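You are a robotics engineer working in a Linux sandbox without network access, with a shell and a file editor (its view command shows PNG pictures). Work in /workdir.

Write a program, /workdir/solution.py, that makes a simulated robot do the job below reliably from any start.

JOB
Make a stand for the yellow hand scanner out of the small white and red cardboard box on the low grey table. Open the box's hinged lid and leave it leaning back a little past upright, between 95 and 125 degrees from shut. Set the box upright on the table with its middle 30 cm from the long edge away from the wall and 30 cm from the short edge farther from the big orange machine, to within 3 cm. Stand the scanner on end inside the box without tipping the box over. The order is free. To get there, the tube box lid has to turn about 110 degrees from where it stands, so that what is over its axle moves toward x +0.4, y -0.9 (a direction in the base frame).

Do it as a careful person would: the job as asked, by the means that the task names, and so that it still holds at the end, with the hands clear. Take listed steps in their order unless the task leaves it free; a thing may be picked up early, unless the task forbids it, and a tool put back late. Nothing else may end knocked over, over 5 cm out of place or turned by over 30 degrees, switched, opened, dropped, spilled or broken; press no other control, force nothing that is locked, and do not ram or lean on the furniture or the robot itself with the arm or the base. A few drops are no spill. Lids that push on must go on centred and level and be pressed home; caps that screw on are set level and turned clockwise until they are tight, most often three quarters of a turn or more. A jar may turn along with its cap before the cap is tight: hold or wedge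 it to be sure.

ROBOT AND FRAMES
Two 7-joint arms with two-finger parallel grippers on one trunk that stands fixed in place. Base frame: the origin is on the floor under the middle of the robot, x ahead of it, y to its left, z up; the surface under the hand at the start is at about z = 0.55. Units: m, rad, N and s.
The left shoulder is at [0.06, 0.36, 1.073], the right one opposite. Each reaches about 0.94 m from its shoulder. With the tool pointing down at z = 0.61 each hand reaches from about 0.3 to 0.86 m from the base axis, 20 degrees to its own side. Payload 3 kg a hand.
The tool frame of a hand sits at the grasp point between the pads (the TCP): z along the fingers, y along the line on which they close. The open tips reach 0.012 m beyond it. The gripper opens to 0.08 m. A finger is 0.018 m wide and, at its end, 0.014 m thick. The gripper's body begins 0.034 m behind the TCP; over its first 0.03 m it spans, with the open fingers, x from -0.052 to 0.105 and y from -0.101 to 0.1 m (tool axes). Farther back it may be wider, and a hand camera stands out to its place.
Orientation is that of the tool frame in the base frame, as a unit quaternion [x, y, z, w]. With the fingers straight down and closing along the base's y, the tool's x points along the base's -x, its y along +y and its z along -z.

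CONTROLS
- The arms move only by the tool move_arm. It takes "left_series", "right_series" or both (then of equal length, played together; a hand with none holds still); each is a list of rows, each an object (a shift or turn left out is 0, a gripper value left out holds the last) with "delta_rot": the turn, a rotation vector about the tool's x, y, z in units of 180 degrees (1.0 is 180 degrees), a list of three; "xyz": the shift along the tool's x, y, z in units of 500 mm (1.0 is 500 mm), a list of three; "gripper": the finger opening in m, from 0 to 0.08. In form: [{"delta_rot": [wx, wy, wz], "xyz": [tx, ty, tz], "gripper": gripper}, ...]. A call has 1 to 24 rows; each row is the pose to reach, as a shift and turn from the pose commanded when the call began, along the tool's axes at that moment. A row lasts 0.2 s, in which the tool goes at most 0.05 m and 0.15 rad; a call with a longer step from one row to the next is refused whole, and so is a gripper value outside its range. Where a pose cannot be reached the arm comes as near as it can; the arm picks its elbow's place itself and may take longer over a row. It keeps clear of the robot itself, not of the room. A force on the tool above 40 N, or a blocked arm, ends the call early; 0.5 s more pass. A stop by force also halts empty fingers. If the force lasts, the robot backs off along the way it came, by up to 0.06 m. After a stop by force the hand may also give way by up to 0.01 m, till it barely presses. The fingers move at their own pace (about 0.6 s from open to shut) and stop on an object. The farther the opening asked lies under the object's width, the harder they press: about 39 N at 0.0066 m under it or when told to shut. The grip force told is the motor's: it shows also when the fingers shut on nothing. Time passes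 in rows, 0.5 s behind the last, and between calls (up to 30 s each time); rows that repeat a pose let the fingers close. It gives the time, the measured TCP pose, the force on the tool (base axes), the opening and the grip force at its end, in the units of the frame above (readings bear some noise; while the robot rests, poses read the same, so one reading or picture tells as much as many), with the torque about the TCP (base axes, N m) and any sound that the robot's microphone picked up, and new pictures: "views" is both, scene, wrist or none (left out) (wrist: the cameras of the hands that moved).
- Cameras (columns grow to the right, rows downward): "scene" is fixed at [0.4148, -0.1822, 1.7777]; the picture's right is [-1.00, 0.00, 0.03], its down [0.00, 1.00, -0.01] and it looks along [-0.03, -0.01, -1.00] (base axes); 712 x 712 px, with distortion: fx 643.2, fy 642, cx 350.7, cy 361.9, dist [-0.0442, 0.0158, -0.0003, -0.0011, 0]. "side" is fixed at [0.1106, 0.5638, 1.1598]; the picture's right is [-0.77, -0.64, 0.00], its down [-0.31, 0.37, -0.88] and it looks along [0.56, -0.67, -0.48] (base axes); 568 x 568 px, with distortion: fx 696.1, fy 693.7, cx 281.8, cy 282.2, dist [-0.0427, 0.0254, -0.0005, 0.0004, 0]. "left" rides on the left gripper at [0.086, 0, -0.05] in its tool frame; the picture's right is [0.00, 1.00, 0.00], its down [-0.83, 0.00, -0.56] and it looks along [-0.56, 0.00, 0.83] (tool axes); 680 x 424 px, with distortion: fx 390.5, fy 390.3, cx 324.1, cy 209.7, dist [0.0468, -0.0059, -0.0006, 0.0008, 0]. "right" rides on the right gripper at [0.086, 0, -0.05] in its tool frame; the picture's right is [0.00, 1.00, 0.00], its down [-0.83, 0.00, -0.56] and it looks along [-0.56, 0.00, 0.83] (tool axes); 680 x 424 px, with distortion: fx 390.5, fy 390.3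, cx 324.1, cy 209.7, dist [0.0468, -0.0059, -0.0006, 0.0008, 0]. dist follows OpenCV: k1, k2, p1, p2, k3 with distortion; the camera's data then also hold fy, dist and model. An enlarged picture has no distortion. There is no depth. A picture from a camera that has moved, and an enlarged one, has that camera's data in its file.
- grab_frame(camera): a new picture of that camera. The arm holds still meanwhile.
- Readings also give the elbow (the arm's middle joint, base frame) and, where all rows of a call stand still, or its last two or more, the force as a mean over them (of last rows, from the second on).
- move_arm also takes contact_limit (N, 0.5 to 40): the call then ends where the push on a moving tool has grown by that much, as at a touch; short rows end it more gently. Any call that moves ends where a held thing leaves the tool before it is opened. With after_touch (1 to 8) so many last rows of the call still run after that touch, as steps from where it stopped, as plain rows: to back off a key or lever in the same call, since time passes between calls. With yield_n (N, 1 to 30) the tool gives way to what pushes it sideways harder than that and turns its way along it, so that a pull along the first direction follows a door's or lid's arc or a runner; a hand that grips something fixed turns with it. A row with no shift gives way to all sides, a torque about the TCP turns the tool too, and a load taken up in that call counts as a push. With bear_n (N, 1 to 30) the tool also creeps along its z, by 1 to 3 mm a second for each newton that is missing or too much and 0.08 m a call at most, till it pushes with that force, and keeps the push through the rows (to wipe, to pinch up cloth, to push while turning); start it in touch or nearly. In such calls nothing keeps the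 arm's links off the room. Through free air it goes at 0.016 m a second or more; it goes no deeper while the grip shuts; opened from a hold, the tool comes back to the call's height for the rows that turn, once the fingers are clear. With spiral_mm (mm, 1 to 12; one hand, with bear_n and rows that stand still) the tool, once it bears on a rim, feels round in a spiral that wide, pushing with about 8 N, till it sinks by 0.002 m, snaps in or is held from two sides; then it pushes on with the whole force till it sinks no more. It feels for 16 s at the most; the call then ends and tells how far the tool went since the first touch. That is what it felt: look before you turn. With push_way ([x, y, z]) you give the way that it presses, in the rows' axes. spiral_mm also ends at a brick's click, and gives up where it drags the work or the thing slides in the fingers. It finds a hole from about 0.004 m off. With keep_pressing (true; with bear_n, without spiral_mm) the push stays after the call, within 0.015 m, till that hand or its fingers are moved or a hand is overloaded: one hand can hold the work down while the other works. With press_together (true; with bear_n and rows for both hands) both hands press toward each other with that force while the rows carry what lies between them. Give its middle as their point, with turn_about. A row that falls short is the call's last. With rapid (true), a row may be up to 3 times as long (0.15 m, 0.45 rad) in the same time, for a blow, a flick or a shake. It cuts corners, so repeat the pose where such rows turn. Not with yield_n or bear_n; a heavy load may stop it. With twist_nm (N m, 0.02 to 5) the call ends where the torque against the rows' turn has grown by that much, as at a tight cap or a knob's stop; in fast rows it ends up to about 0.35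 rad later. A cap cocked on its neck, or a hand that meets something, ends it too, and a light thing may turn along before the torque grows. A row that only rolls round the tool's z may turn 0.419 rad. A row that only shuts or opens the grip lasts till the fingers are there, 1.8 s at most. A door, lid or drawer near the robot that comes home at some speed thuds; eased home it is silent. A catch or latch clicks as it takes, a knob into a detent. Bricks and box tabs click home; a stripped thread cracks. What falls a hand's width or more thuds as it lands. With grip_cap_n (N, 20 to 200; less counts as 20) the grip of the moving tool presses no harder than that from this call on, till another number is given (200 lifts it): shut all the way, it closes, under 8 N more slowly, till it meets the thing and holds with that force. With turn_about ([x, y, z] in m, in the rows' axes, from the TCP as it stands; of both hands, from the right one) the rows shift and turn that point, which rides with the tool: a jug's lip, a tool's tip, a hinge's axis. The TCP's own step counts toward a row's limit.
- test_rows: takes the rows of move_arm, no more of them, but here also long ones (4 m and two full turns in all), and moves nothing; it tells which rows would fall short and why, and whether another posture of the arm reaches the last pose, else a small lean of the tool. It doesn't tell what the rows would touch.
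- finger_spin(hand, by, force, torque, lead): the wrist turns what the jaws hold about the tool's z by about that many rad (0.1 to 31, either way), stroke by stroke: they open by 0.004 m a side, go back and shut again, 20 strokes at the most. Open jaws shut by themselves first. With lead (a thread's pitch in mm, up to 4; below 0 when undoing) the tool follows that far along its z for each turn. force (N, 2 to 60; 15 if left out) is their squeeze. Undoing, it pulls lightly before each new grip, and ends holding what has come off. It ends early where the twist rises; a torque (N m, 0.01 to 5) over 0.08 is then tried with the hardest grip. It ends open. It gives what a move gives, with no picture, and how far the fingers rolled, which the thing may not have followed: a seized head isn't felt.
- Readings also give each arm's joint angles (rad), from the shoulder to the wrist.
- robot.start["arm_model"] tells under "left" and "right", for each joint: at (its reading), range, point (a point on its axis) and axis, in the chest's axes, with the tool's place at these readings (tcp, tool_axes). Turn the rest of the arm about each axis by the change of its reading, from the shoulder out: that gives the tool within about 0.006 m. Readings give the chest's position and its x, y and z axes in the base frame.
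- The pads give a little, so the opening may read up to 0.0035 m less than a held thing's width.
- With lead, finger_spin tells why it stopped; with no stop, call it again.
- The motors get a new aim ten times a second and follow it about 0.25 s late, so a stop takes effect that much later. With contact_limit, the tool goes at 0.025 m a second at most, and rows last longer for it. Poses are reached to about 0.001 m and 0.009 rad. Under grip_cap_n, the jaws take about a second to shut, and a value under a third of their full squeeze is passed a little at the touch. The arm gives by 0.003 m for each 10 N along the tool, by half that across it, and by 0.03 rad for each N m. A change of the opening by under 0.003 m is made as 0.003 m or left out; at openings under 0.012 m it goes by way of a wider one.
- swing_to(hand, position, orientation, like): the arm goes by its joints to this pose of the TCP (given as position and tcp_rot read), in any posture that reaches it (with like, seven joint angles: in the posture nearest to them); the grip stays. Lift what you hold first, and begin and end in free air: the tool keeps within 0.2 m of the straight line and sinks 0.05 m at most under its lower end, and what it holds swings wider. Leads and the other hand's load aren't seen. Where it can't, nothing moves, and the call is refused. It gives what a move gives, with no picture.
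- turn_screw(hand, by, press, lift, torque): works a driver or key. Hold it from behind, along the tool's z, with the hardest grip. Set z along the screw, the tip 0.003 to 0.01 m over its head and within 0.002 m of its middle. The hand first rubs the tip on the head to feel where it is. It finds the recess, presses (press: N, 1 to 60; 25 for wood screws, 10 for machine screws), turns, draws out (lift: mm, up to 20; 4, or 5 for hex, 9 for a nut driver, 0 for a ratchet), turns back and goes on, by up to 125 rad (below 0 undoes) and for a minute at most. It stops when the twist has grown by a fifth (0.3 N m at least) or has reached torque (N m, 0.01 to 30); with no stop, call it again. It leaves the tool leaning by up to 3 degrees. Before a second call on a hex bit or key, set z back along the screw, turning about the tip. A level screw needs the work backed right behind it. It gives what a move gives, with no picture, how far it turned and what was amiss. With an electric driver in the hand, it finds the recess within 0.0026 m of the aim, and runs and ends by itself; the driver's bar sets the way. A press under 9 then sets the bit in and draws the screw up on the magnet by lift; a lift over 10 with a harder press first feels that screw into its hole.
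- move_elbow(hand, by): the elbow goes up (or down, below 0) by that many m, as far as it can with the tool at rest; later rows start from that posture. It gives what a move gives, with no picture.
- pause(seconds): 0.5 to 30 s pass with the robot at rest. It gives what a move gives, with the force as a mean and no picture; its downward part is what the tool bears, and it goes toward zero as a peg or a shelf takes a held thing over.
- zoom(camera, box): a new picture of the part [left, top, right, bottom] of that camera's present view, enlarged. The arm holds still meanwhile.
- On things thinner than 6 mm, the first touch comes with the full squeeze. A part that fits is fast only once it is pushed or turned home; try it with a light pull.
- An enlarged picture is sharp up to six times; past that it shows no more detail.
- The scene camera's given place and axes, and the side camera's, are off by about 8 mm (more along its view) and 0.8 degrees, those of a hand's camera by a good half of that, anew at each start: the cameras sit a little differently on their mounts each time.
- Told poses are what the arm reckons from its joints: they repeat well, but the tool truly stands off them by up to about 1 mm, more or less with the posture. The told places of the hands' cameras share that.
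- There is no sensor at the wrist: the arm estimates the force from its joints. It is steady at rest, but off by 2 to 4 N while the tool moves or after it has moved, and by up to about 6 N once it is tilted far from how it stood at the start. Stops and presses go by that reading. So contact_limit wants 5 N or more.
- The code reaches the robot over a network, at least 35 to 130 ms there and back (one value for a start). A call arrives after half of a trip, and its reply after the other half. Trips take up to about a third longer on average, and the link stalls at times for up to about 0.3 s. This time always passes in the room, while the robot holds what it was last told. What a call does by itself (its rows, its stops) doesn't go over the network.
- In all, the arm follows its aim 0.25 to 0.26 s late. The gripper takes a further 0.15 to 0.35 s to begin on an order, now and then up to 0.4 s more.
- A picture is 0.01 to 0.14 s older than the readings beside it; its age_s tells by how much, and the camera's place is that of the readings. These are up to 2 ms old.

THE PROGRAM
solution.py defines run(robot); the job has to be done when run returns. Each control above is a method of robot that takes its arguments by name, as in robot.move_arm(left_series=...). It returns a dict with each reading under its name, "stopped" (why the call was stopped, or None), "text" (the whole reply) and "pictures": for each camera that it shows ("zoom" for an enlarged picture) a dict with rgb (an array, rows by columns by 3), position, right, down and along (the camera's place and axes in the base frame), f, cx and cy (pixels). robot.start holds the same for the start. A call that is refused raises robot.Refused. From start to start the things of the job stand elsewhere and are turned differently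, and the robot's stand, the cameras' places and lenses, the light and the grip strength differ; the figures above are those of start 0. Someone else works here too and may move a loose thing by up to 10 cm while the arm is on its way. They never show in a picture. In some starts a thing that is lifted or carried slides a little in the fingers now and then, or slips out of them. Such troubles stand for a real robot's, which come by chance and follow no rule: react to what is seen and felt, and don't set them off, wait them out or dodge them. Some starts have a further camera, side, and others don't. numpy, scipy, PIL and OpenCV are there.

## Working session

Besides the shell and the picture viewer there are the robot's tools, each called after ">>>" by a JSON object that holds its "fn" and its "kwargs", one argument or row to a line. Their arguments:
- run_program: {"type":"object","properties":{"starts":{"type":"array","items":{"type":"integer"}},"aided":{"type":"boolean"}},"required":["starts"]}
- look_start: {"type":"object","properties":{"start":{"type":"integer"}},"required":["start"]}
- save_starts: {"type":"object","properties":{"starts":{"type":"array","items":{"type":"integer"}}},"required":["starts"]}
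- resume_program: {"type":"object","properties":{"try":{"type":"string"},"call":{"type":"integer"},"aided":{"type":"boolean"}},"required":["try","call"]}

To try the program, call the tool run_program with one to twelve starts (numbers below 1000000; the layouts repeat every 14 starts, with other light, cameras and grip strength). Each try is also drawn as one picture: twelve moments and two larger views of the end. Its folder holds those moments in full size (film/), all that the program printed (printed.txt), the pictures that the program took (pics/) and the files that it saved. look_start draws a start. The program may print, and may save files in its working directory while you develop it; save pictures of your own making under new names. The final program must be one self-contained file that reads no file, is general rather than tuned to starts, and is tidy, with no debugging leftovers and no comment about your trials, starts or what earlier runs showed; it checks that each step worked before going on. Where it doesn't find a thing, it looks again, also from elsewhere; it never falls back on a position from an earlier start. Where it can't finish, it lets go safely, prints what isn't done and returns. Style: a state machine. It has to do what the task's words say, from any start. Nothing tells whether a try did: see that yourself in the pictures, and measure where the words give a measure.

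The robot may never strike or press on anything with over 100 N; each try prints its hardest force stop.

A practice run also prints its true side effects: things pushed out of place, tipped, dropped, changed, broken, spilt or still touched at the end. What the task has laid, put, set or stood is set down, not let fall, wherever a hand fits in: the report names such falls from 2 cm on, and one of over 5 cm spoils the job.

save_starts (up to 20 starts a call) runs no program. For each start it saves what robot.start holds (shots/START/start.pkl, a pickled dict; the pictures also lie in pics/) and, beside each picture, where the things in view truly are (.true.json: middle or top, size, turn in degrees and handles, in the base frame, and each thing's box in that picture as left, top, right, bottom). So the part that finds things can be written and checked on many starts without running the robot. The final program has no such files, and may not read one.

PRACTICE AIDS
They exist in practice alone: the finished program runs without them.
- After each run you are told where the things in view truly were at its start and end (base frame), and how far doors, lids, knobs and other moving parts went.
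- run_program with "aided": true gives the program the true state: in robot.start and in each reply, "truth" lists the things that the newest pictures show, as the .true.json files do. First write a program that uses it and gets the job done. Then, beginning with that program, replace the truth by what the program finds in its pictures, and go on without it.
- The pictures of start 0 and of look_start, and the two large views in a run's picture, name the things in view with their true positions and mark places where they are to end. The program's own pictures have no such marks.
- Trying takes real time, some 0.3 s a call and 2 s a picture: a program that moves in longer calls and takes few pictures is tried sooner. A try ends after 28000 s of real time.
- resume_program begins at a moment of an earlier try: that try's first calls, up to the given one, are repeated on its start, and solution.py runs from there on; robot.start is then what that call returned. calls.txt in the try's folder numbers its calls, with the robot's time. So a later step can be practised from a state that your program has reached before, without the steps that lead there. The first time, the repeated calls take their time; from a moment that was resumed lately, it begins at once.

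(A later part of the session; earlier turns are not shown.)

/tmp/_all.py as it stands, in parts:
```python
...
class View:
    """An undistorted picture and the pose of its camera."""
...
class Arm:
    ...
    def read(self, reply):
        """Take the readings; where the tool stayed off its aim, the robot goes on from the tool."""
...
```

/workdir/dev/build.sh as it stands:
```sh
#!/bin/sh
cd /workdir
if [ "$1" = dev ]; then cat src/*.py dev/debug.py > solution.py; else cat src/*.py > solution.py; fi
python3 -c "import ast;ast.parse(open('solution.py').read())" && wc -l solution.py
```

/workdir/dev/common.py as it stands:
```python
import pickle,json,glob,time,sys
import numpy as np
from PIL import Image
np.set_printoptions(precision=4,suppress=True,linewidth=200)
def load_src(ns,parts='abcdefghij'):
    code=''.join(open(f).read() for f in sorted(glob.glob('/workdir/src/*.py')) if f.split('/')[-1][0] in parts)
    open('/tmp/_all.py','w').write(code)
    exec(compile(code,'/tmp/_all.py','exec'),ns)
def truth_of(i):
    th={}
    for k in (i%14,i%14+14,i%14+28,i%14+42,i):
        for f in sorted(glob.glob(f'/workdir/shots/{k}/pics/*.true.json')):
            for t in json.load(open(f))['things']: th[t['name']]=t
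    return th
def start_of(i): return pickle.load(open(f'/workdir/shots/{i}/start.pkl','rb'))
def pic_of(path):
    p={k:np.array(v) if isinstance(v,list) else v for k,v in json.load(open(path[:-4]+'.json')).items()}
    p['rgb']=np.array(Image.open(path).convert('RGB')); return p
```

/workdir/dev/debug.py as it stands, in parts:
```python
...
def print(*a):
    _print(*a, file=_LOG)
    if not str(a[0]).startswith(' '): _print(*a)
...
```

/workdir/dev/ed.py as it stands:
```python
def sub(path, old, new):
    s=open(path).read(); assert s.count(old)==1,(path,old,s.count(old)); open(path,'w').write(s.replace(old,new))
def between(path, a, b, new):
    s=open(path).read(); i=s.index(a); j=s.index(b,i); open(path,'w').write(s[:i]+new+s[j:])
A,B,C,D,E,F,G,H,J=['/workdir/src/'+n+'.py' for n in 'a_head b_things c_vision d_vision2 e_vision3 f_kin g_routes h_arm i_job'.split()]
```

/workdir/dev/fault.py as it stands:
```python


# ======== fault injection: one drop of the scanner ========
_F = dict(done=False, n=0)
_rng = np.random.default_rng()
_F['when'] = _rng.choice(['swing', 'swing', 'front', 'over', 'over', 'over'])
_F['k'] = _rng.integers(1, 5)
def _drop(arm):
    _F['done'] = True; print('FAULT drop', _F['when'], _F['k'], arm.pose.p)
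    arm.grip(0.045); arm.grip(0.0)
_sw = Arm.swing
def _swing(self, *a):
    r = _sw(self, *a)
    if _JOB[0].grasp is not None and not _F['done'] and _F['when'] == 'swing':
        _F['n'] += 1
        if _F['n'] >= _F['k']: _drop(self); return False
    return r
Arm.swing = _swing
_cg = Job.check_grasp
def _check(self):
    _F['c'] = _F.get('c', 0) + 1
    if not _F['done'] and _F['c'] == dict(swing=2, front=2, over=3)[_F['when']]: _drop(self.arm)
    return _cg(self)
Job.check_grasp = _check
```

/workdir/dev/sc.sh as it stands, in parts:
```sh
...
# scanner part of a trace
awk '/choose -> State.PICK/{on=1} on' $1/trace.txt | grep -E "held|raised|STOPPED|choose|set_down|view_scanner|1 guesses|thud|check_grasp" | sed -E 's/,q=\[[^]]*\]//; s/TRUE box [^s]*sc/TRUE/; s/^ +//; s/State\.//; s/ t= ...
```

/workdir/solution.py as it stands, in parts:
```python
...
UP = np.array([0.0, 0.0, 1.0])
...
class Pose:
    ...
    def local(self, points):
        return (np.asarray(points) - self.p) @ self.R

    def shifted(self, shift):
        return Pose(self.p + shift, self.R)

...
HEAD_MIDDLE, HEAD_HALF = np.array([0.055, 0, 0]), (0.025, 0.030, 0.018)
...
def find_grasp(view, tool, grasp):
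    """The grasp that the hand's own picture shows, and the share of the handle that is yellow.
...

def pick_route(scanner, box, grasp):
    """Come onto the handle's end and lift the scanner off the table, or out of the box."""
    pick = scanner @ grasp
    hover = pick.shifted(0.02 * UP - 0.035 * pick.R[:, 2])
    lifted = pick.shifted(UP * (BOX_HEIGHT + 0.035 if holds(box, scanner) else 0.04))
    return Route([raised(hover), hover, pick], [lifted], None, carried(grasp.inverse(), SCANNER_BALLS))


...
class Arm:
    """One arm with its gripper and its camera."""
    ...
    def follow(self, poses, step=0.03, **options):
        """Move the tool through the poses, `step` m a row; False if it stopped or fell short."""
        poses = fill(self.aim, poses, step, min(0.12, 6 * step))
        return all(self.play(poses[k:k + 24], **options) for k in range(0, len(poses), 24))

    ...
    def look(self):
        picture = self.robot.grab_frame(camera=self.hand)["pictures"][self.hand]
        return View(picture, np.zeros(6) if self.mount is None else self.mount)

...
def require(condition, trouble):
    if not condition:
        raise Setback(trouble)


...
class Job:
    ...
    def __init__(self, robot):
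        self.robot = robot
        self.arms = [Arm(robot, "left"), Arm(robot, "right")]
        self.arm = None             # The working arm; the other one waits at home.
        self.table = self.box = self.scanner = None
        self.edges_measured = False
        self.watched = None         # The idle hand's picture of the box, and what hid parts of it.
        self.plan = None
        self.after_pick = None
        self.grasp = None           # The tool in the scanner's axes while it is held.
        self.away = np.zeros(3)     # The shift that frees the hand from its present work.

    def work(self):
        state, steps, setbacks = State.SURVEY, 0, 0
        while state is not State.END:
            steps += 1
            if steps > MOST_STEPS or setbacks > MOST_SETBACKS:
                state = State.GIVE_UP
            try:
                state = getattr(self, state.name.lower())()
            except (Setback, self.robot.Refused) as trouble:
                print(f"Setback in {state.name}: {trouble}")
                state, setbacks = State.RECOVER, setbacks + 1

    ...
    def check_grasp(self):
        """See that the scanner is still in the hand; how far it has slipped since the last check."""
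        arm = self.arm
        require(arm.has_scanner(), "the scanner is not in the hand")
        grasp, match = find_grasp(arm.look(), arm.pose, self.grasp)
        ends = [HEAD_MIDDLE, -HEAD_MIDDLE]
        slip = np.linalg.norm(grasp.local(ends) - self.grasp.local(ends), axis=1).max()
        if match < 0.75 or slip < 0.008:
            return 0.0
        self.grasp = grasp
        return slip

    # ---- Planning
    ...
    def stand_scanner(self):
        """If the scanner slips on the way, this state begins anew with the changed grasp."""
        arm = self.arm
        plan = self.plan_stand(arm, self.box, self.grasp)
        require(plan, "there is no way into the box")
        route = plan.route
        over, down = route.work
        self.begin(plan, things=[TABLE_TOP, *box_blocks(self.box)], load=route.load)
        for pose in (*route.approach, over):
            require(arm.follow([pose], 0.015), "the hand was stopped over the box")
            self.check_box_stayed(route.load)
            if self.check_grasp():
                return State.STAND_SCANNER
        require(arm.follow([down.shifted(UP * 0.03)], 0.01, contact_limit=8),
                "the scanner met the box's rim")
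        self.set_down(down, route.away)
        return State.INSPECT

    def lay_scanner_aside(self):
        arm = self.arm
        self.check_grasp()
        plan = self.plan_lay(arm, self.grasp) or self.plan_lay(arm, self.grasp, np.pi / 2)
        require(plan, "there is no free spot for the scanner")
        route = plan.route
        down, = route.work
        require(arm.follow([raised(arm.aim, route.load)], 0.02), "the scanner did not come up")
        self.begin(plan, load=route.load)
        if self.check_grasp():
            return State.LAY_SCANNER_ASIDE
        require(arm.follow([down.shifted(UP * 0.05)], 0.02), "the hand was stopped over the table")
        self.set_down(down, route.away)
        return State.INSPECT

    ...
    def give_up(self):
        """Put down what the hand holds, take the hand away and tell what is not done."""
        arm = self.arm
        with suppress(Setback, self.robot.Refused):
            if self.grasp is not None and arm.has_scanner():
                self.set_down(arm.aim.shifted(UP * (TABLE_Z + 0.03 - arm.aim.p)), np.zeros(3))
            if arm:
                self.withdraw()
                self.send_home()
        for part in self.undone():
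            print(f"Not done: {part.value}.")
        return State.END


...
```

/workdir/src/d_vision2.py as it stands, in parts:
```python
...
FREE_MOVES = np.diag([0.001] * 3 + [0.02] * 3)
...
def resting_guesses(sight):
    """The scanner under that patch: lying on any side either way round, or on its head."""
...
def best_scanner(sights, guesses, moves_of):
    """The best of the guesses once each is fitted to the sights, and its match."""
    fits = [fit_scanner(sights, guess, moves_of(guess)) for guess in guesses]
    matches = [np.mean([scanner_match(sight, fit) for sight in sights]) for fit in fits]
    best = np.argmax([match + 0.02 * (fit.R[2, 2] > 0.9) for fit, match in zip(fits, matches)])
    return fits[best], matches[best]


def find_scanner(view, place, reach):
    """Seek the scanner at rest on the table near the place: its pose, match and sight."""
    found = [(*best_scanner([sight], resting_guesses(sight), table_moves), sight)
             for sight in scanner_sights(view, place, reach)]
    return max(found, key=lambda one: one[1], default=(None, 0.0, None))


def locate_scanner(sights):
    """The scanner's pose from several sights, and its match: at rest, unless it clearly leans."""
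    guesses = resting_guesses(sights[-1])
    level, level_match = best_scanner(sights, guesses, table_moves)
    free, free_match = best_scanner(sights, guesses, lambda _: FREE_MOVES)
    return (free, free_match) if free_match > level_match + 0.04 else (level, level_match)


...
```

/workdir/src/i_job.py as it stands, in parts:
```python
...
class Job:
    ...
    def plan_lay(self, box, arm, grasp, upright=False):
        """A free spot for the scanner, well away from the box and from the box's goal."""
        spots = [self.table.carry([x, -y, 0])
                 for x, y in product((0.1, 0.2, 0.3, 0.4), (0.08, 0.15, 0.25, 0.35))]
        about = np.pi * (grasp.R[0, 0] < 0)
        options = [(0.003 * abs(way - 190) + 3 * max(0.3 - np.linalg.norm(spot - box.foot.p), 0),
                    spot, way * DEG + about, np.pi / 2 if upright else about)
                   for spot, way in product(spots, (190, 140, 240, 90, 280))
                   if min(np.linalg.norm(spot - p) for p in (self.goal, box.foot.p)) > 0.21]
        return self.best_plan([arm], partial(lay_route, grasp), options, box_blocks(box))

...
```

```bash
cd /workdir && grep -A1 "2 views" runs/014_*/trace.txt runs/013_*/trace.txt | grep view_scanner | sed -E 's/TRUE box [^s]*sc/TRUE/' | cut -c1-230 | head -60
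```

```text
runs/014_start26/trace.txt-  [233 t=391.7] view_scanner -> None Pose([ 0.6488 -0.0551  0.6348],x=[ 0.017 -0.001 -1.   ],z=[0.26 0.97 0.  ]) TRUE [0.649, -0.057, 0.632] yaw 65.0 tilt 90 (7.5s)
runs/014_start27/trace.txt-  [85 t=145.7] view_scanner -> None Pose([ 0.529  -0.0257  0.5744],x=[-0.865 -0.487  0.117],z=[ 0.49 -0.87 -0.01]) TRUE [0.529, -0.026, 0.577] yaw -151.0 tilt 90 (10.8s)
runs/014_start27/trace.txt-  [121 t=202.4] view_scanner -> None Pose([ 0.5473 -0.1593  0.6324],x=[-0.     0.041 -0.999],z=[1.   0.01 0.  ]) TRUE [0.549, -0.163, 0.632] yaw -3.0 tilt 90 (9.4s)
runs/014_start28/trace.txt-  [108 t=182.9] view_scanner -> None Pose([ 0.557  -0.023   0.6345],x=[-0.001  0.006 -1.   ],z=[-0.39  0.92  0.01]) TRUE [0.557, -0.022, 0.63] yaw 113.0 tilt 90 (9.5s)
runs/014_start28/trace.txt-  [134 t=220.3] view_scanner -> None Pose([ 0.5578 -0.0205  0.633 ],x=[-0.003  0.003 -1.   ],z=[-0.39  0.92  0.  ]) TRUE [0.558, -0.02, 0.63] yaw 114.0 tilt 90 (10.7s)
runs/014_start28/trace.txt-  [163 t=259.6] view_scanner -> None Pose([0.7374 0.0724 0.5699],x=[-0.349 -0.929  0.125],z=[-0.94  0.35 -0.  ]) TRUE [0.736, 0.071, 0.577] yaw -111.0 tilt 90 (9.6s)
runs/014_start28/trace.txt-  [185 t=295.4] view_scanner -> None Pose([0.7342 0.0706 0.574 ],x=[-0.35  -0.931  0.102],z=[-0.93  0.35  0.03]) TRUE [0.736, 0.071, 0.577] yaw -111.0 tilt 90 (17.3s)
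runs/014_start28/trace.txt-  [216 t=348.8] view_scanner -> None Pose([0.7344 0.0706 0.5745],x=[-0.351 -0.932  0.09 ],z=[-0.93  0.35  0.02]) TRUE [0.736, 0.071, 0.577] yaw -111.0 tilt 90 (20.1s)
runs/014_start28/trace.txt-  [248 t=401.9] view_scanner -> None Pose([0.7343 0.0704 0.5743],x=[-0.351 -0.931  0.095],z=[-0.93  0.36  0.04]) TRUE [0.736, 0.071, 0.577] yaw -111.0 tilt 90 (20.7s)
runs/014_start28/trace.txt-  [271 t=436.1] view_scanner -> None Pose([0.7342 0.0705 0.5751],x=[-0.349 -0.931  0.107],z=[-0.93  0.35  0.04]) TRUE [0.736, 0.071, 0.577] yaw -111.0 tilt 90 (21.5s)
runs/014_start28/trace.txt-  [293 t=469.5] view_scanner -> None Pose([0.7341 0.0705 0.5749],x=[-0.352 -0.93   0.106],z=[-0.93  0.36  0.03]) TRUE [0.736, 0.071, 0.577] yaw -111.0 tilt 90 (21.5s)
runs/014_start28/trace.txt-  [315 t=502.6] view_scanner -> None Pose([0.7342 0.0703 0.5733],x=[-0.353 -0.932  0.088],z=[-0.93  0.36  0.03]) TRUE [0.736, 0.071, 0.577] yaw -111.0 tilt 90 (24.3s)
runs/014_start28/trace.txt-  [337 t=536.1] view_scanner -> None Pose([0.7345 0.0706 0.5739],x=[-0.352 -0.93   0.102],z=[-0.93  0.36  0.03]) TRUE [0.736, 0.071, 0.577] yaw -111.0 tilt 90 (20.9s)
runs/014_start28/trace.txt-  [359 t=569.2] view_scanner -> None Pose([0.7343 0.0703 0.5745],x=[-0.352 -0.931  0.1  ],z=[-0.93  0.36  0.03]) TRUE [0.736, 0.071, 0.577] yaw -111.0 tilt 90 (21.4s)
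runs/014_start28/trace.txt-  [381 t=602.3] view_scanner -> None Pose([0.7342 0.0704 0.5741],x=[-0.349 -0.932  0.102],z=[-0.93  0.36  0.05]) TRUE [0.736, 0.071, 0.577] yaw -111.0 tilt 90 (21.9s)
runs/014_start28/trace.txt-  [404 t=636.5] view_scanner -> None Pose([0.7344 0.0701 0.5751],x=[-0.349 -0.932  0.1  ],z=[-0.94  0.35  0.02]) TRUE [0.736, 0.071, 0.577] yaw -111.0 tilt 90 (20.5s)
runs/014_start28/trace.txt-  [426 t=669.2] view_scanner -> None Pose([0.7344 0.0706 0.5743],x=[-0.351 -0.93   0.109],z=[-0.93  0.36  0.03]) TRUE [0.736, 0.071, 0.577] yaw -111.0 tilt 90 (21.1s)
runs/014_start28/trace.txt-  [449 t=704.6] view_scanner -> None Pose([0.7342 0.0704 0.5751],x=[-0.353 -0.93   0.106],z=[-0.93  0.36  0.04]) TRUE [0.736, 0.071, 0.577] yaw -111.0 tilt 90 (19.4s)
runs/014_start28/trace.txt-  [471 t=737.8] view_scanner -> None Pose([0.7342 0.0705 0.5732],x=[-0.353 -0.932  0.078],z=[-0.93  0.36  0.05]) TRUE [0.736, 0.071, 0.577] yaw -111.0 tilt 90 (19.7s)
runs/014_start28/trace.txt-  [503 t=795.6] view_scanner -> None Pose([0.7345 0.0699 0.5763],x=[-0.35  -0.93   0.112],z=[-0.94  0.35 -0.01]) TRUE [0.736, 0.071, 0.577] yaw -111.0 tilt 90 (15.6s)
runs/014_start28/trace.txt-  [517 t=815.7] view_scanner -> None Pose([0.7376 0.071  0.5749],x=[-0.342 -0.93   0.132],z=[-0.94  0.35  0.02]) TRUE [0.736, 0.071, 0.577] yaw -111.0 tilt 90 (9.5s)
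runs/014_start28/trace.txt-  [535 t=840.0] view_scanner -> None Pose([0.7373 0.0709 0.5767],x=[-0.344 -0.928  0.141],z=[-0.94  0.35  0.02]) TRUE [0.736, 0.071, 0.577] yaw -111.0 tilt 90 (6.6s)
runs/014_start28/trace.txt-  [553 t=863.4] view_scanner -> None Pose([0.7373 0.0706 0.577 ],x=[-0.345 -0.927  0.144],z=[-0.94  0.35  0.02]) TRUE [0.736, 0.071, 0.577] yaw -111.0 tilt 90 (7.1s)
runs/014_start28/trace.txt-  [575 t=897.5] view_scanner -> None Pose([0.7344 0.0702 0.5734],x=[-0.348 -0.932  0.103],z=[-0.94  0.35  0.02]) TRUE [0.736, 0.071, 0.577] yaw -111.0 tilt 90 (19.1s)
runs/014_start28/trace.txt-  [606 t=951.0] view_scanner -> None Pose([0.7342 0.0704 0.5743],x=[-0.353 -0.929  0.109],z=[-0.93  0.36  0.04]) TRUE [0.736, 0.071, 0.577] yaw -111.0 tilt 90 (19.3s)
runs/014_start28/trace.txt-  [638 t=1004.4] view_scanner -> None Pose([0.7345 0.0704 0.5729],x=[-0.351 -0.932  0.088],z=[-0.94  0.35  0.02]) TRUE [0.736, 0.071, 0.577] yaw -111.0 tilt 90 (21.0s)
runs/014_start29/trace.txt-  [95 t=159.9] view_scanner -> None Pose([ 0.6045 -0.0364  0.6323],x=[ 0.004 -0.006 -1.   ],z=[ 0.3   0.96 -0.  ]) TRUE [0.605, -0.038, 0.632] yaw -116.0 tilt 90 (9.9s)
runs/014_start30/trace.txt-  [95 t=164.4] view_scanner -> None Pose([ 0.6701 -0.2481  0.5709],x=[0.024 0.998 0.057],z=[ 0.    0.06 -1.  ]) TRUE [0.671, -0.25, 0.567] yaw 88.0 tilt 178 (10.6s)
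runs/014_start30/trace.txt-  [118 t=203.0] view_scanner -> None Pose([ 0.6699 -0.2477  0.5683],x=[0.031 0.997 0.068],z=[-0.04  0.07 -1.  ]) TRUE [0.671, -0.25, 0.567] yaw 88.0 tilt 178 (9.3s)
runs/014_start30/trace.txt-  [140 t=238.8] view_scanner -> None Pose([ 0.6698 -0.2472  0.5694],x=[0.035 0.991 0.131],z=[-0.04  0.13 -0.99]) TRUE [0.671, -0.25, 0.567] yaw 88.0 tilt 178 (8.4s)
runs/014_start30/trace.txt-  [162 t=273.6] view_scanner -> None Pose([ 0.6697 -0.2471  0.5688],x=[0.037 0.989 0.142],z=[-0.04  0.14 -0.99]) TRUE [0.671, -0.25, 0.567] yaw 88.0 tilt 178 (7.3s)
runs/014_start30/trace.txt-  [184 t=308.6] view_scanner -> None Pose([ 0.6698 -0.2471  0.5691],x=[0.036 0.991 0.126],z=[-0.05  0.13 -0.99]) TRUE [0.671, -0.25, 0.567] yaw 88.0 tilt 178 (8.1s)
runs/014_start30/trace.txt-  [206 t=343.8] view_scanner -> None Pose([ 0.6697 -0.2471  0.5689],x=[0.037 0.989 0.141],z=[-0.05  0.14 -0.99]) TRUE [0.671, -0.25, 0.567] yaw 88.0 tilt 178 (7.5s)
runs/014_start30/trace.txt-  [228 t=378.9] view_scanner -> None Pose([ 0.6699 -0.2473  0.569 ],x=[0.036 0.992 0.118],z=[-0.05  0.12 -0.99]) TRUE [0.671, -0.25, 0.567] yaw 88.0 tilt 178 (6.7s)
runs/014_start30/trace.txt-  [250 t=413.9] view_scanner -> None Pose([ 0.6696 -0.2469  0.5683],x=[0.036 0.99  0.135],z=[-0.05  0.14 -0.99]) TRUE [0.671, -0.25, 0.567] yaw 88.0 tilt 178 (7.8s)
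runs/014_start30/trace.txt-  [272 t=449.2] view_scanner -> None Pose([ 0.6697 -0.2471  0.5687],x=[0.038 0.989 0.142],z=[-0.05  0.14 -0.99]) TRUE [0.671, -0.25, 0.567] yaw 88.0 tilt 178 (7.8s)
runs/014_start30/trace.txt-  [294 t=484.2] view_scanner -> None Pose([ 0.6699 -0.247   0.5687],x=[0.037 0.989 0.144],z=[-0.03  0.14 -0.99]) TRUE [0.671, -0.25, 0.567] yaw 88.0 tilt 178 (7.3s)
runs/014_start30/trace.txt-  [316 t=519.2] view_scanner -> None Pose([ 0.6697 -0.2473  0.5686],x=[0.036 0.992 0.124],z=[-0.05  0.13 -0.99]) TRUE [0.671, -0.25, 0.567] yaw 88.0 tilt 178 (8.1s)
runs/014_start30/trace.txt-  [338 t=554.4] view_scanner -> None Pose([ 0.6701 -0.2469  0.5687],x=[0.038 0.988 0.151],z=[-0.03  0.15 -0.99]) TRUE [0.671, -0.25, 0.567] yaw 88.0 tilt 178 (7.5s)
runs/014_start30/trace.txt-  [360 t=591.4] view_scanner -> None Pose([ 0.6697 -0.2477  0.5694],x=[0.032 0.997 0.077],z=[-0.05  0.08 -1.  ]) TRUE [0.671, -0.25, 0.567] yaw 88.0 tilt 178 (8.2s)
runs/014_start30/trace.txt-  [382 t=626.7] view_scanner -> None Pose([ 0.6696 -0.2471  0.5689],x=[0.037 0.991 0.127],z=[-0.05  0.13 -0.99]) TRUE [0.671, -0.25, 0.567] yaw 88.0 tilt 178 (7.1s)
runs/014_start30/trace.txt-  [404 t=660.4] view_scanner -> None Pose([ 0.6699 -0.2472  0.5683],x=[0.033 0.992 0.123],z=[-0.03  0.12 -0.99]) TRUE [0.671, -0.25, 0.567] yaw 88.0 tilt 178 (7.1s)
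runs/014_start30/trace.txt-  [426 t=693.9] view_scanner -> None Pose([ 0.6698 -0.2468  0.5684],x=[0.033 0.99  0.139],z=[-0.04  0.14 -0.99]) TRUE [0.671, -0.25, 0.567] yaw 88.0 tilt 178 (7.3s)
runs/014_start30/trace.txt-  [448 t=729.0] view_scanner -> None Pose([ 0.6699 -0.2475  0.5694],x=[0.032 0.996 0.084],z=[-0.05  0.09 -1.  ]) TRUE [0.671, -0.25, 0.567] yaw 88.0 tilt 178 (6.8s)
runs/014_start30/trace.txt-  [470 t=762.7] view_scanner -> None Pose([ 0.6698 -0.2472  0.5684],x=[0.035 0.991 0.131],z=[-0.04  0.13 -0.99]) TRUE [0.671, -0.25, 0.567] yaw 88.0 tilt 178 (6.9s)
runs/014_start30/trace.txt-  [492 t=797.8] view_scanner -> None Pose([ 0.6696 -0.2469  0.5687],x=[0.037 0.989 0.141],z=[-0.05  0.14 -0.99]) TRUE [0.671, -0.25, 0.567] yaw 88.0 tilt 178 (7.7s)
runs/014_start30/trace.txt-  [514 t=831.2] view_scanner -> None Pose([ 0.6697 -0.2472  0.5682],x=[0.034 0.994 0.109],z=[-0.05  0.11 -0.99]) TRUE [0.671, -0.25, 0.567] yaw 88.0 tilt 178 (7.9s)
runs/014_start30/trace.txt-  [536 t=866.6] view_scanner -> None Pose([ 0.6695 -0.2475  0.5685],x=[0.032 0.996 0.086],z=[-0.05  0.09 -0.99]) TRUE [0.671, -0.25, 0.567] yaw 88.0 tilt 178 (8.6s)
runs/014_start30/trace.txt-  [558 t=901.4] view_scanner -> None Pose([ 0.6697 -0.2472  0.5685],x=[0.033 0.993 0.113],z=[-0.05  0.11 -0.99]) TRUE [0.671, -0.25, 0.567] yaw 88.0 tilt 178 (7.7s)
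runs/014_start30/trace.txt-  [580 t=938.4] view_scanner -> None Pose([ 0.6696 -0.2471  0.5686],x=[0.035 0.989 0.143],z=[-0.05  0.14 -0.99]) TRUE [0.671, -0.25, 0.567] yaw 88.0 tilt 178 (9.5s)
runs/014_start30/trace.txt-  [602 t=973.0] view_scanner -> None Pose([ 0.6698 -0.2473  0.5689],x=[0.035 0.991 0.127],z=[-0.04  0.13 -0.99]) TRUE [0.671, -0.25, 0.567] yaw 88.0 tilt 178 (7.0s)
runs/014_start30/trace.txt-  [624 t=1008.6] view_scanner -> None Pose([ 0.6698 -0.247   0.5683],x=[0.036 0.989 0.14 ],z=[-0.03  0.14 -0.99]) TRUE [0.671, -0.25, 0.567] yaw 88.0 tilt 178 (7.4s)
runs/014_start30/trace.txt-  [646 t=1043.3] view_scanner -> None Pose([ 0.6697 -0.247   0.5682],x=[0.037 0.989 0.141],z=[-0.05  0.14 -0.99]) TRUE [0.671, -0.25, 0.567] yaw 88.0 tilt 178 (8.3s)
runs/014_start30/trace.txt-  [668 t=1076.9] view_scanner -> None Pose([ 0.67   -0.2473  0.5687],x=[0.036 0.992 0.122],z=[-0.05  0.12 -0.99]) TRUE [0.671, -0.25, 0.567] yaw 88.0 tilt 178 (7.9s)
runs/014_start30/trace.txt-  [690 t=1111.9] view_scanner -> None Pose([ 0.6699 -0.2472  0.5686],x=[0.032 0.996 0.082],z=[-0.05  0.08 -1.  ]) TRUE [0.671, -0.25, 0.567] yaw 88.0 tilt 178 (8.4s)
runs/014_start30/trace.txt-  [712 t=1145.4] view_scanner -> None Pose([ 0.6699 -0.2472  0.5684],x=[0.036 0.992 0.118],z=[-0.04  0.12 -0.99]) TRUE [0.671, -0.25, 0.567] yaw 88.0 tilt 178 (6.9s)
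runs/014_start30/trace.txt-  [734 t=1181.8] view_scanner -> None Pose([ 0.6696 -0.2475  0.5686],x=[0.037 0.991 0.132],z=[-0.05  0.13 -0.99]) TRUE [0.671, -0.25, 0.567] yaw 88.0 tilt 178 (8.3s)
runs/014_start30/trace.txt-  [756 t=1219.0] view_scanner -> None Pose([ 0.6695 -0.247   0.5687],x=[0.036 0.99  0.136],z=[-0.05  0.14 -0.99]) TRUE [0.671, -0.25, 0.567] yaw 88.0 tilt 178 (8.3s)
runs/014_start30/trace.txt-  [778 t=1254.0] view_scanner -> None Pose([ 0.6699 -0.2472  0.5691],x=[0.036 0.99  0.134],z=[-0.05  0.14 -0.99]) TRUE [0.671, -0.25, 0.567] yaw 88.0 tilt 178 (7.4s)
runs/014_start30/trace.txt-  [800 t=1288.8] view_scanner -> None Pose([ 0.6697 -0.247   0.5684],x=[0.037 0.99  0.138],z=[-0.04  0.14 -0.99]) TRUE [0.671, -0.25, 0.567] yaw 88.0 tilt 178 (6.7s)
```

```bash
cd /workdir && cat > dev/t_loc.py <<'EOF'
import sys, re, pickle, glob, numpy as np
sys.path.insert(0,'dev')
from common import *
load_src(globals())
for run in sys.argv[1:]:
    lines=open(f'{run}/trace.txt').read().split('\n'); V=pickle.load(open(f'{run}/views.pkl','rb')); seen=0; last=None
    for a,b in zip(lines,lines[1:]):
        if '2 views' in a and 'view_scanner ->' in b:
            n=int(re.search(r'\[(\d+) t',b).group(1)); vs=[v for v in V if v[0]<=n][-2:]
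            T=vs[-1][3]['hand scanner']
            if last is not None and np.allclose(T['centre'],last,atol=0.003): continue
            last=T['centre']
            sights=[]
            for _,cam,pic,_T,arms in vs:
                m=[x[3] for x in arms if x[0]==cam][0]
                s=find_scanner(View(pic,m),np.array(T['centre']),0.3)[2]
                if s: sights.append(s)
            g=resting_guesses(sights[-1]); l,lm=best_scanner(sights,g,table_moves); f,fm=best_scanner(sights,g,lambda _:FREE_MOVES)
            print(run[5:],n,len(sights),'level %.3f free %.3f'%(lm,fm),'| L',(1000*(l.p-T['centre'])).round(),l.R[:,0].round(2),'F',(1000*(f.p-T['centre'])).round(),f.R[:,0].round(2),T['centre'],T['tilt'],flush=True)
EOF
(OMP_NUM_THREADS=1 python3 dev/t_loc.py runs/014_* > /tmp/l1.txt 2>&1 & OMP_NUM_THREADS=1 python3 dev/t_loc.py runs/013_* runs/012_* > /tmp/l2.txt 2>&1; wait); cat /tmp/l1.txt /tmp/l2.txt
```

```text
014_start26 233 2 level 0.883 free 0.917 | L [-3.  1. -2.] [ 0.  0. -1.] F [-0.  2.  3.] [ 0.02 -0.   -1.  ] [0.649, -0.057, 0.632] 90
014_start27 85 2 level 0.859 free 0.863 | L [-0.  0. -1.] [-0.86 -0.49  0.1 ] F [-0.  0. -3.] [-0.87 -0.49  0.12] [0.529, -0.026, 0.577] 90
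014_start27 121 2 level 0.905 free 0.926 | L [-1.  2. -2.] [ 0. -0. -1.] F [-2.  4.  0.] [-0.    0.04 -1.  ] [0.549, -0.163, 0.632] 90
014_start28 108 2 level 0.918 free 0.933 | L [ 0. -1.  0.] [-0.  0. -1.] F [-0. -1.  5.] [-0.    0.01 -1.  ] [0.557, -0.022, 0.63] 90
014_start28 163 2 level 0.923 free 0.974 | L [ 0. -0. -1.] [-0.35 -0.93  0.1 ] F [ 1.  1. -7.] [-0.35 -0.93  0.12] [0.736, 0.071, 0.577] 90
014_start29 95 2 level 0.928 free 0.939 | L [-2.  1. -2.] [ 0.  0. -1.] F [-1.  2.  0.] [ 0.   -0.01 -1.  ] [0.605, -0.038, 0.632] 90
014_start30 95 2 level 0.976 free 0.990 | L [-1.  2.  1.] [ 0.03  1.   -0.  ] F [-1.  2.  4.] [0.02 1.   0.06] [0.671, -0.25, 0.567] 178
014_start31 90 2 level 0.967 free 0.968 | L [ 1. -0. -1.] [-0.99  0.09  0.1 ] F [-0. -0.  1.] [-0.99  0.09  0.13] [0.747, -0.167, 0.577] 90
014_start32 122 2 level 0.909 free 0.945 | L [-2.  2. -2.] [-0. -0. -1.] F [-1.  2.  1.] [ 0.    0.02 -1.  ] [0.544, -0.167, 0.632] 90
014_start33 142 2 level 0.902 free 0.900 | L [-1.  0. -2.] [-0. -0. -1.] F [-4.  1. -1.] [-0.06  0.02 -1.  ] [0.648, -0.127, 0.632] 90
013_start14 126 2 level 0.920 free 0.943 | L [-2. -1. -2.] [ 0.  0. -1.] F [-2.  1.  2.] [-0.01  0.01 -1.  ] [0.599, -0.15, 0.632] 90
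013_start15 96 2 level 0.921 free 0.929 | L [-2.  0. -2.] [ 0.  0. -1.] F [-3.  1.  0.] [-0.04  0.01 -1.  ] [0.609, -0.039, 0.632] 90
013_start16 100 2 level 0.921 free 0.926 | L [ 3.  0. -2.] [-0. -0. -1.] F [-1. -0. -1.] [-0.04  0.   -1.  ] [0.649, -0.055, 0.632] 90
013_start17 93 2 level 0.918 free 0.921 | L [ 0.  2. -2.] [ 0. -0. -1.] F [-1.  2. -0.] [-0.02  0.01 -1.  ] [0.6, -0.104, 0.632] 90
013_start18 148 2 level 0.414 free 0.836 | L [ 43.  12. -55.] [0.72 0.69 0.  ] F [1. 2. 9.] [0.21 0.51 0.83] [0.549, -0.14, 0.623] 128
013_start19 102 2 level 0.933 free 0.932 | L [ 0. -0. -2.] [ 0. -0. -1.] F [-1.  0. -1.] [-0.02  0.01 -1.  ] [0.645, -0.104, 0.632] 90
013_start20 104 2 level 0.364 free 0.913 | L [ 44.  15. -55.] [-0.46  0.89  0.  ] F [-3.  1. -0.] [ 0.25  0.63 -0.74] [0.596, -0.067, 0.623] 133
013_start20 222 2 level 0.919 free 0.941 | L [-0.  2. -2.] [ 0.  0. -1.] F [ 0.  2. -0.] [ 0.01  0.02 -1.  ] [0.602, -0.054, 0.632] 90
013_start21 122 2 level 0.914 free 0.921 | L [-1. -0. -2.] [-0.  0. -1.] F [-1.  1.  0.] [ 0.  0. -1.] [0.595, -0.033, 0.632] 90
013_start22 142 2 level 0.927 free 0.945 | L [ 2. -1. -2.] [ 0.  0. -1.] F [ 1. -1.  1.] [-0.02  0.   -1.  ] [0.598, -0.105, 0.632] 90
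013_start23 119 2 level 0.896 free 0.910 | L [ 1.  0. -2.] [-0. -0. -1.] F [ 2.  1. -1.] [ 0.01  0.01 -1.  ] [0.593, -0.122, 0.632] 90
013_start24 91 2 level 0.924 free 0.932 | L [-1. -1. -2.] [ 0.  0. -1.] F [-1. -0.  0.] [-0.02 -0.   -1.  ] [0.601, -0.148, 0.632] 90
013_start25 112 2 level 0.912 free 0.921 | L [-1. -1. -2.] [ 0.  0. -1.] F [-0.  1. -0.] [-0. -0. -1.] [0.607, -0.079, 0.632] 90
012_start4 112 2 level 0.935 free 0.946 | L [ 1.  0. -2.] [-0. -0. -1.] F [ 1.  1. -1.] [ 0.    0.02 -1.  ] [0.548, -0.161, 0.632] 90
012_start6 92 2 level 0.916 free 0.927 | L [ 1.  2. -2.] [-0. -0. -1.] F [0. 2. 0.] [ 0.01  0.02 -1.  ] [0.595, -0.065, 0.632] 90
012_start7 122 2 level 0.905 free 0.926 | L [-1. -1. -2.] [-0.  0. -1.] F [-1.  1.  1.] [-0.01  0.01 -1.  ] [0.592, -0.033, 0.632] 90
012_start9 95 2 level 0.914 free 0.928 | L [ 0.  2. -2.] [-0. -0. -1.] F [-2.  2.  1.] [-0.02  0.02 -1.  ] [0.585, -0.125, 0.632] 90
```

```bash
cd /workdir && cat > /tmp/e2.py <<'EOF'
import sys; sys.path.insert(0,'dev')
from ed import *
sub(D,'level_match + 0.04','level_match + 0.08')
sub(J,'''        grasp, match = find_grasp(arm.look(), arm.pose, self.grasp)
        ends = [HEAD_MIDDLE, -HEAD_MIDDLE]
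        slip = np.linalg.norm(grasp.local(ends) - self.grasp.local(ends), axis=1).max()
        if match < 0.75 or slip < 0.008:
            return 0.0
        self.grasp = grasp
        return slip
''','''        if camera_faces_head(self.grasp):
            grasp, match = find_grasp(arm.look(), arm.pose, self.grasp)
            ends = [HEAD_MIDDLE, -HEAD_MIDDLE]
            slip = np.linalg.norm(grasp.local(ends) - self.grasp.local(ends), axis=1).max()
            if match > 0.75 and slip > 0.008:
                self.grasp = grasp
                return slip
        return 0.0
''')
sub(G,'''def pick_route(''','''def camera_over_handle(grasp):
    """Does the hand's camera lie on the head's side, from where it sees the held handle?"""
    return grasp.R[0, 0] > 0


def pick_route(''')
sub(J,'camera_faces_head(self.grasp)','camera_over_handle(self.grasp)')
sub(J,'''about = np.pi * (grasp.R[0, 0] < 0)''','''about = 0.0 if camera_over_handle(grasp) else np.pi''')
sub(J,'''        require(arm.follow([down.shifted(UP * 0.05)], 0.02), "the hand was stopped over the table")
''','''        require(arm.follow([down.shifted(UP * 0.03)], 0.01, contact_limit=8),
                "the scanner met something over the table")
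''')
sub(J,'''        self.robot = robot
        self.arms = [Arm(robot, "left"), Arm(robot, "right")]
''','''        self.robot = robot
        self.troubles = (Setback, robot.Refused, ValueError)  # The last: a fit that has no solution.
        self.arms = [Arm(robot, "left"), Arm(robot, "right")]
''')
sub(J,'except (Setback, self.robot.Refused) as trouble:','except self.troubles as trouble:')
sub(J,'with suppress(Setback, self.robot.Refused):','with suppress(*self.troubles):')
EOF
python3 /tmp/e2.py && dev/build.sh dev && cat dev/fault.py >> solution.py
```

```text
1714 solution.py
```

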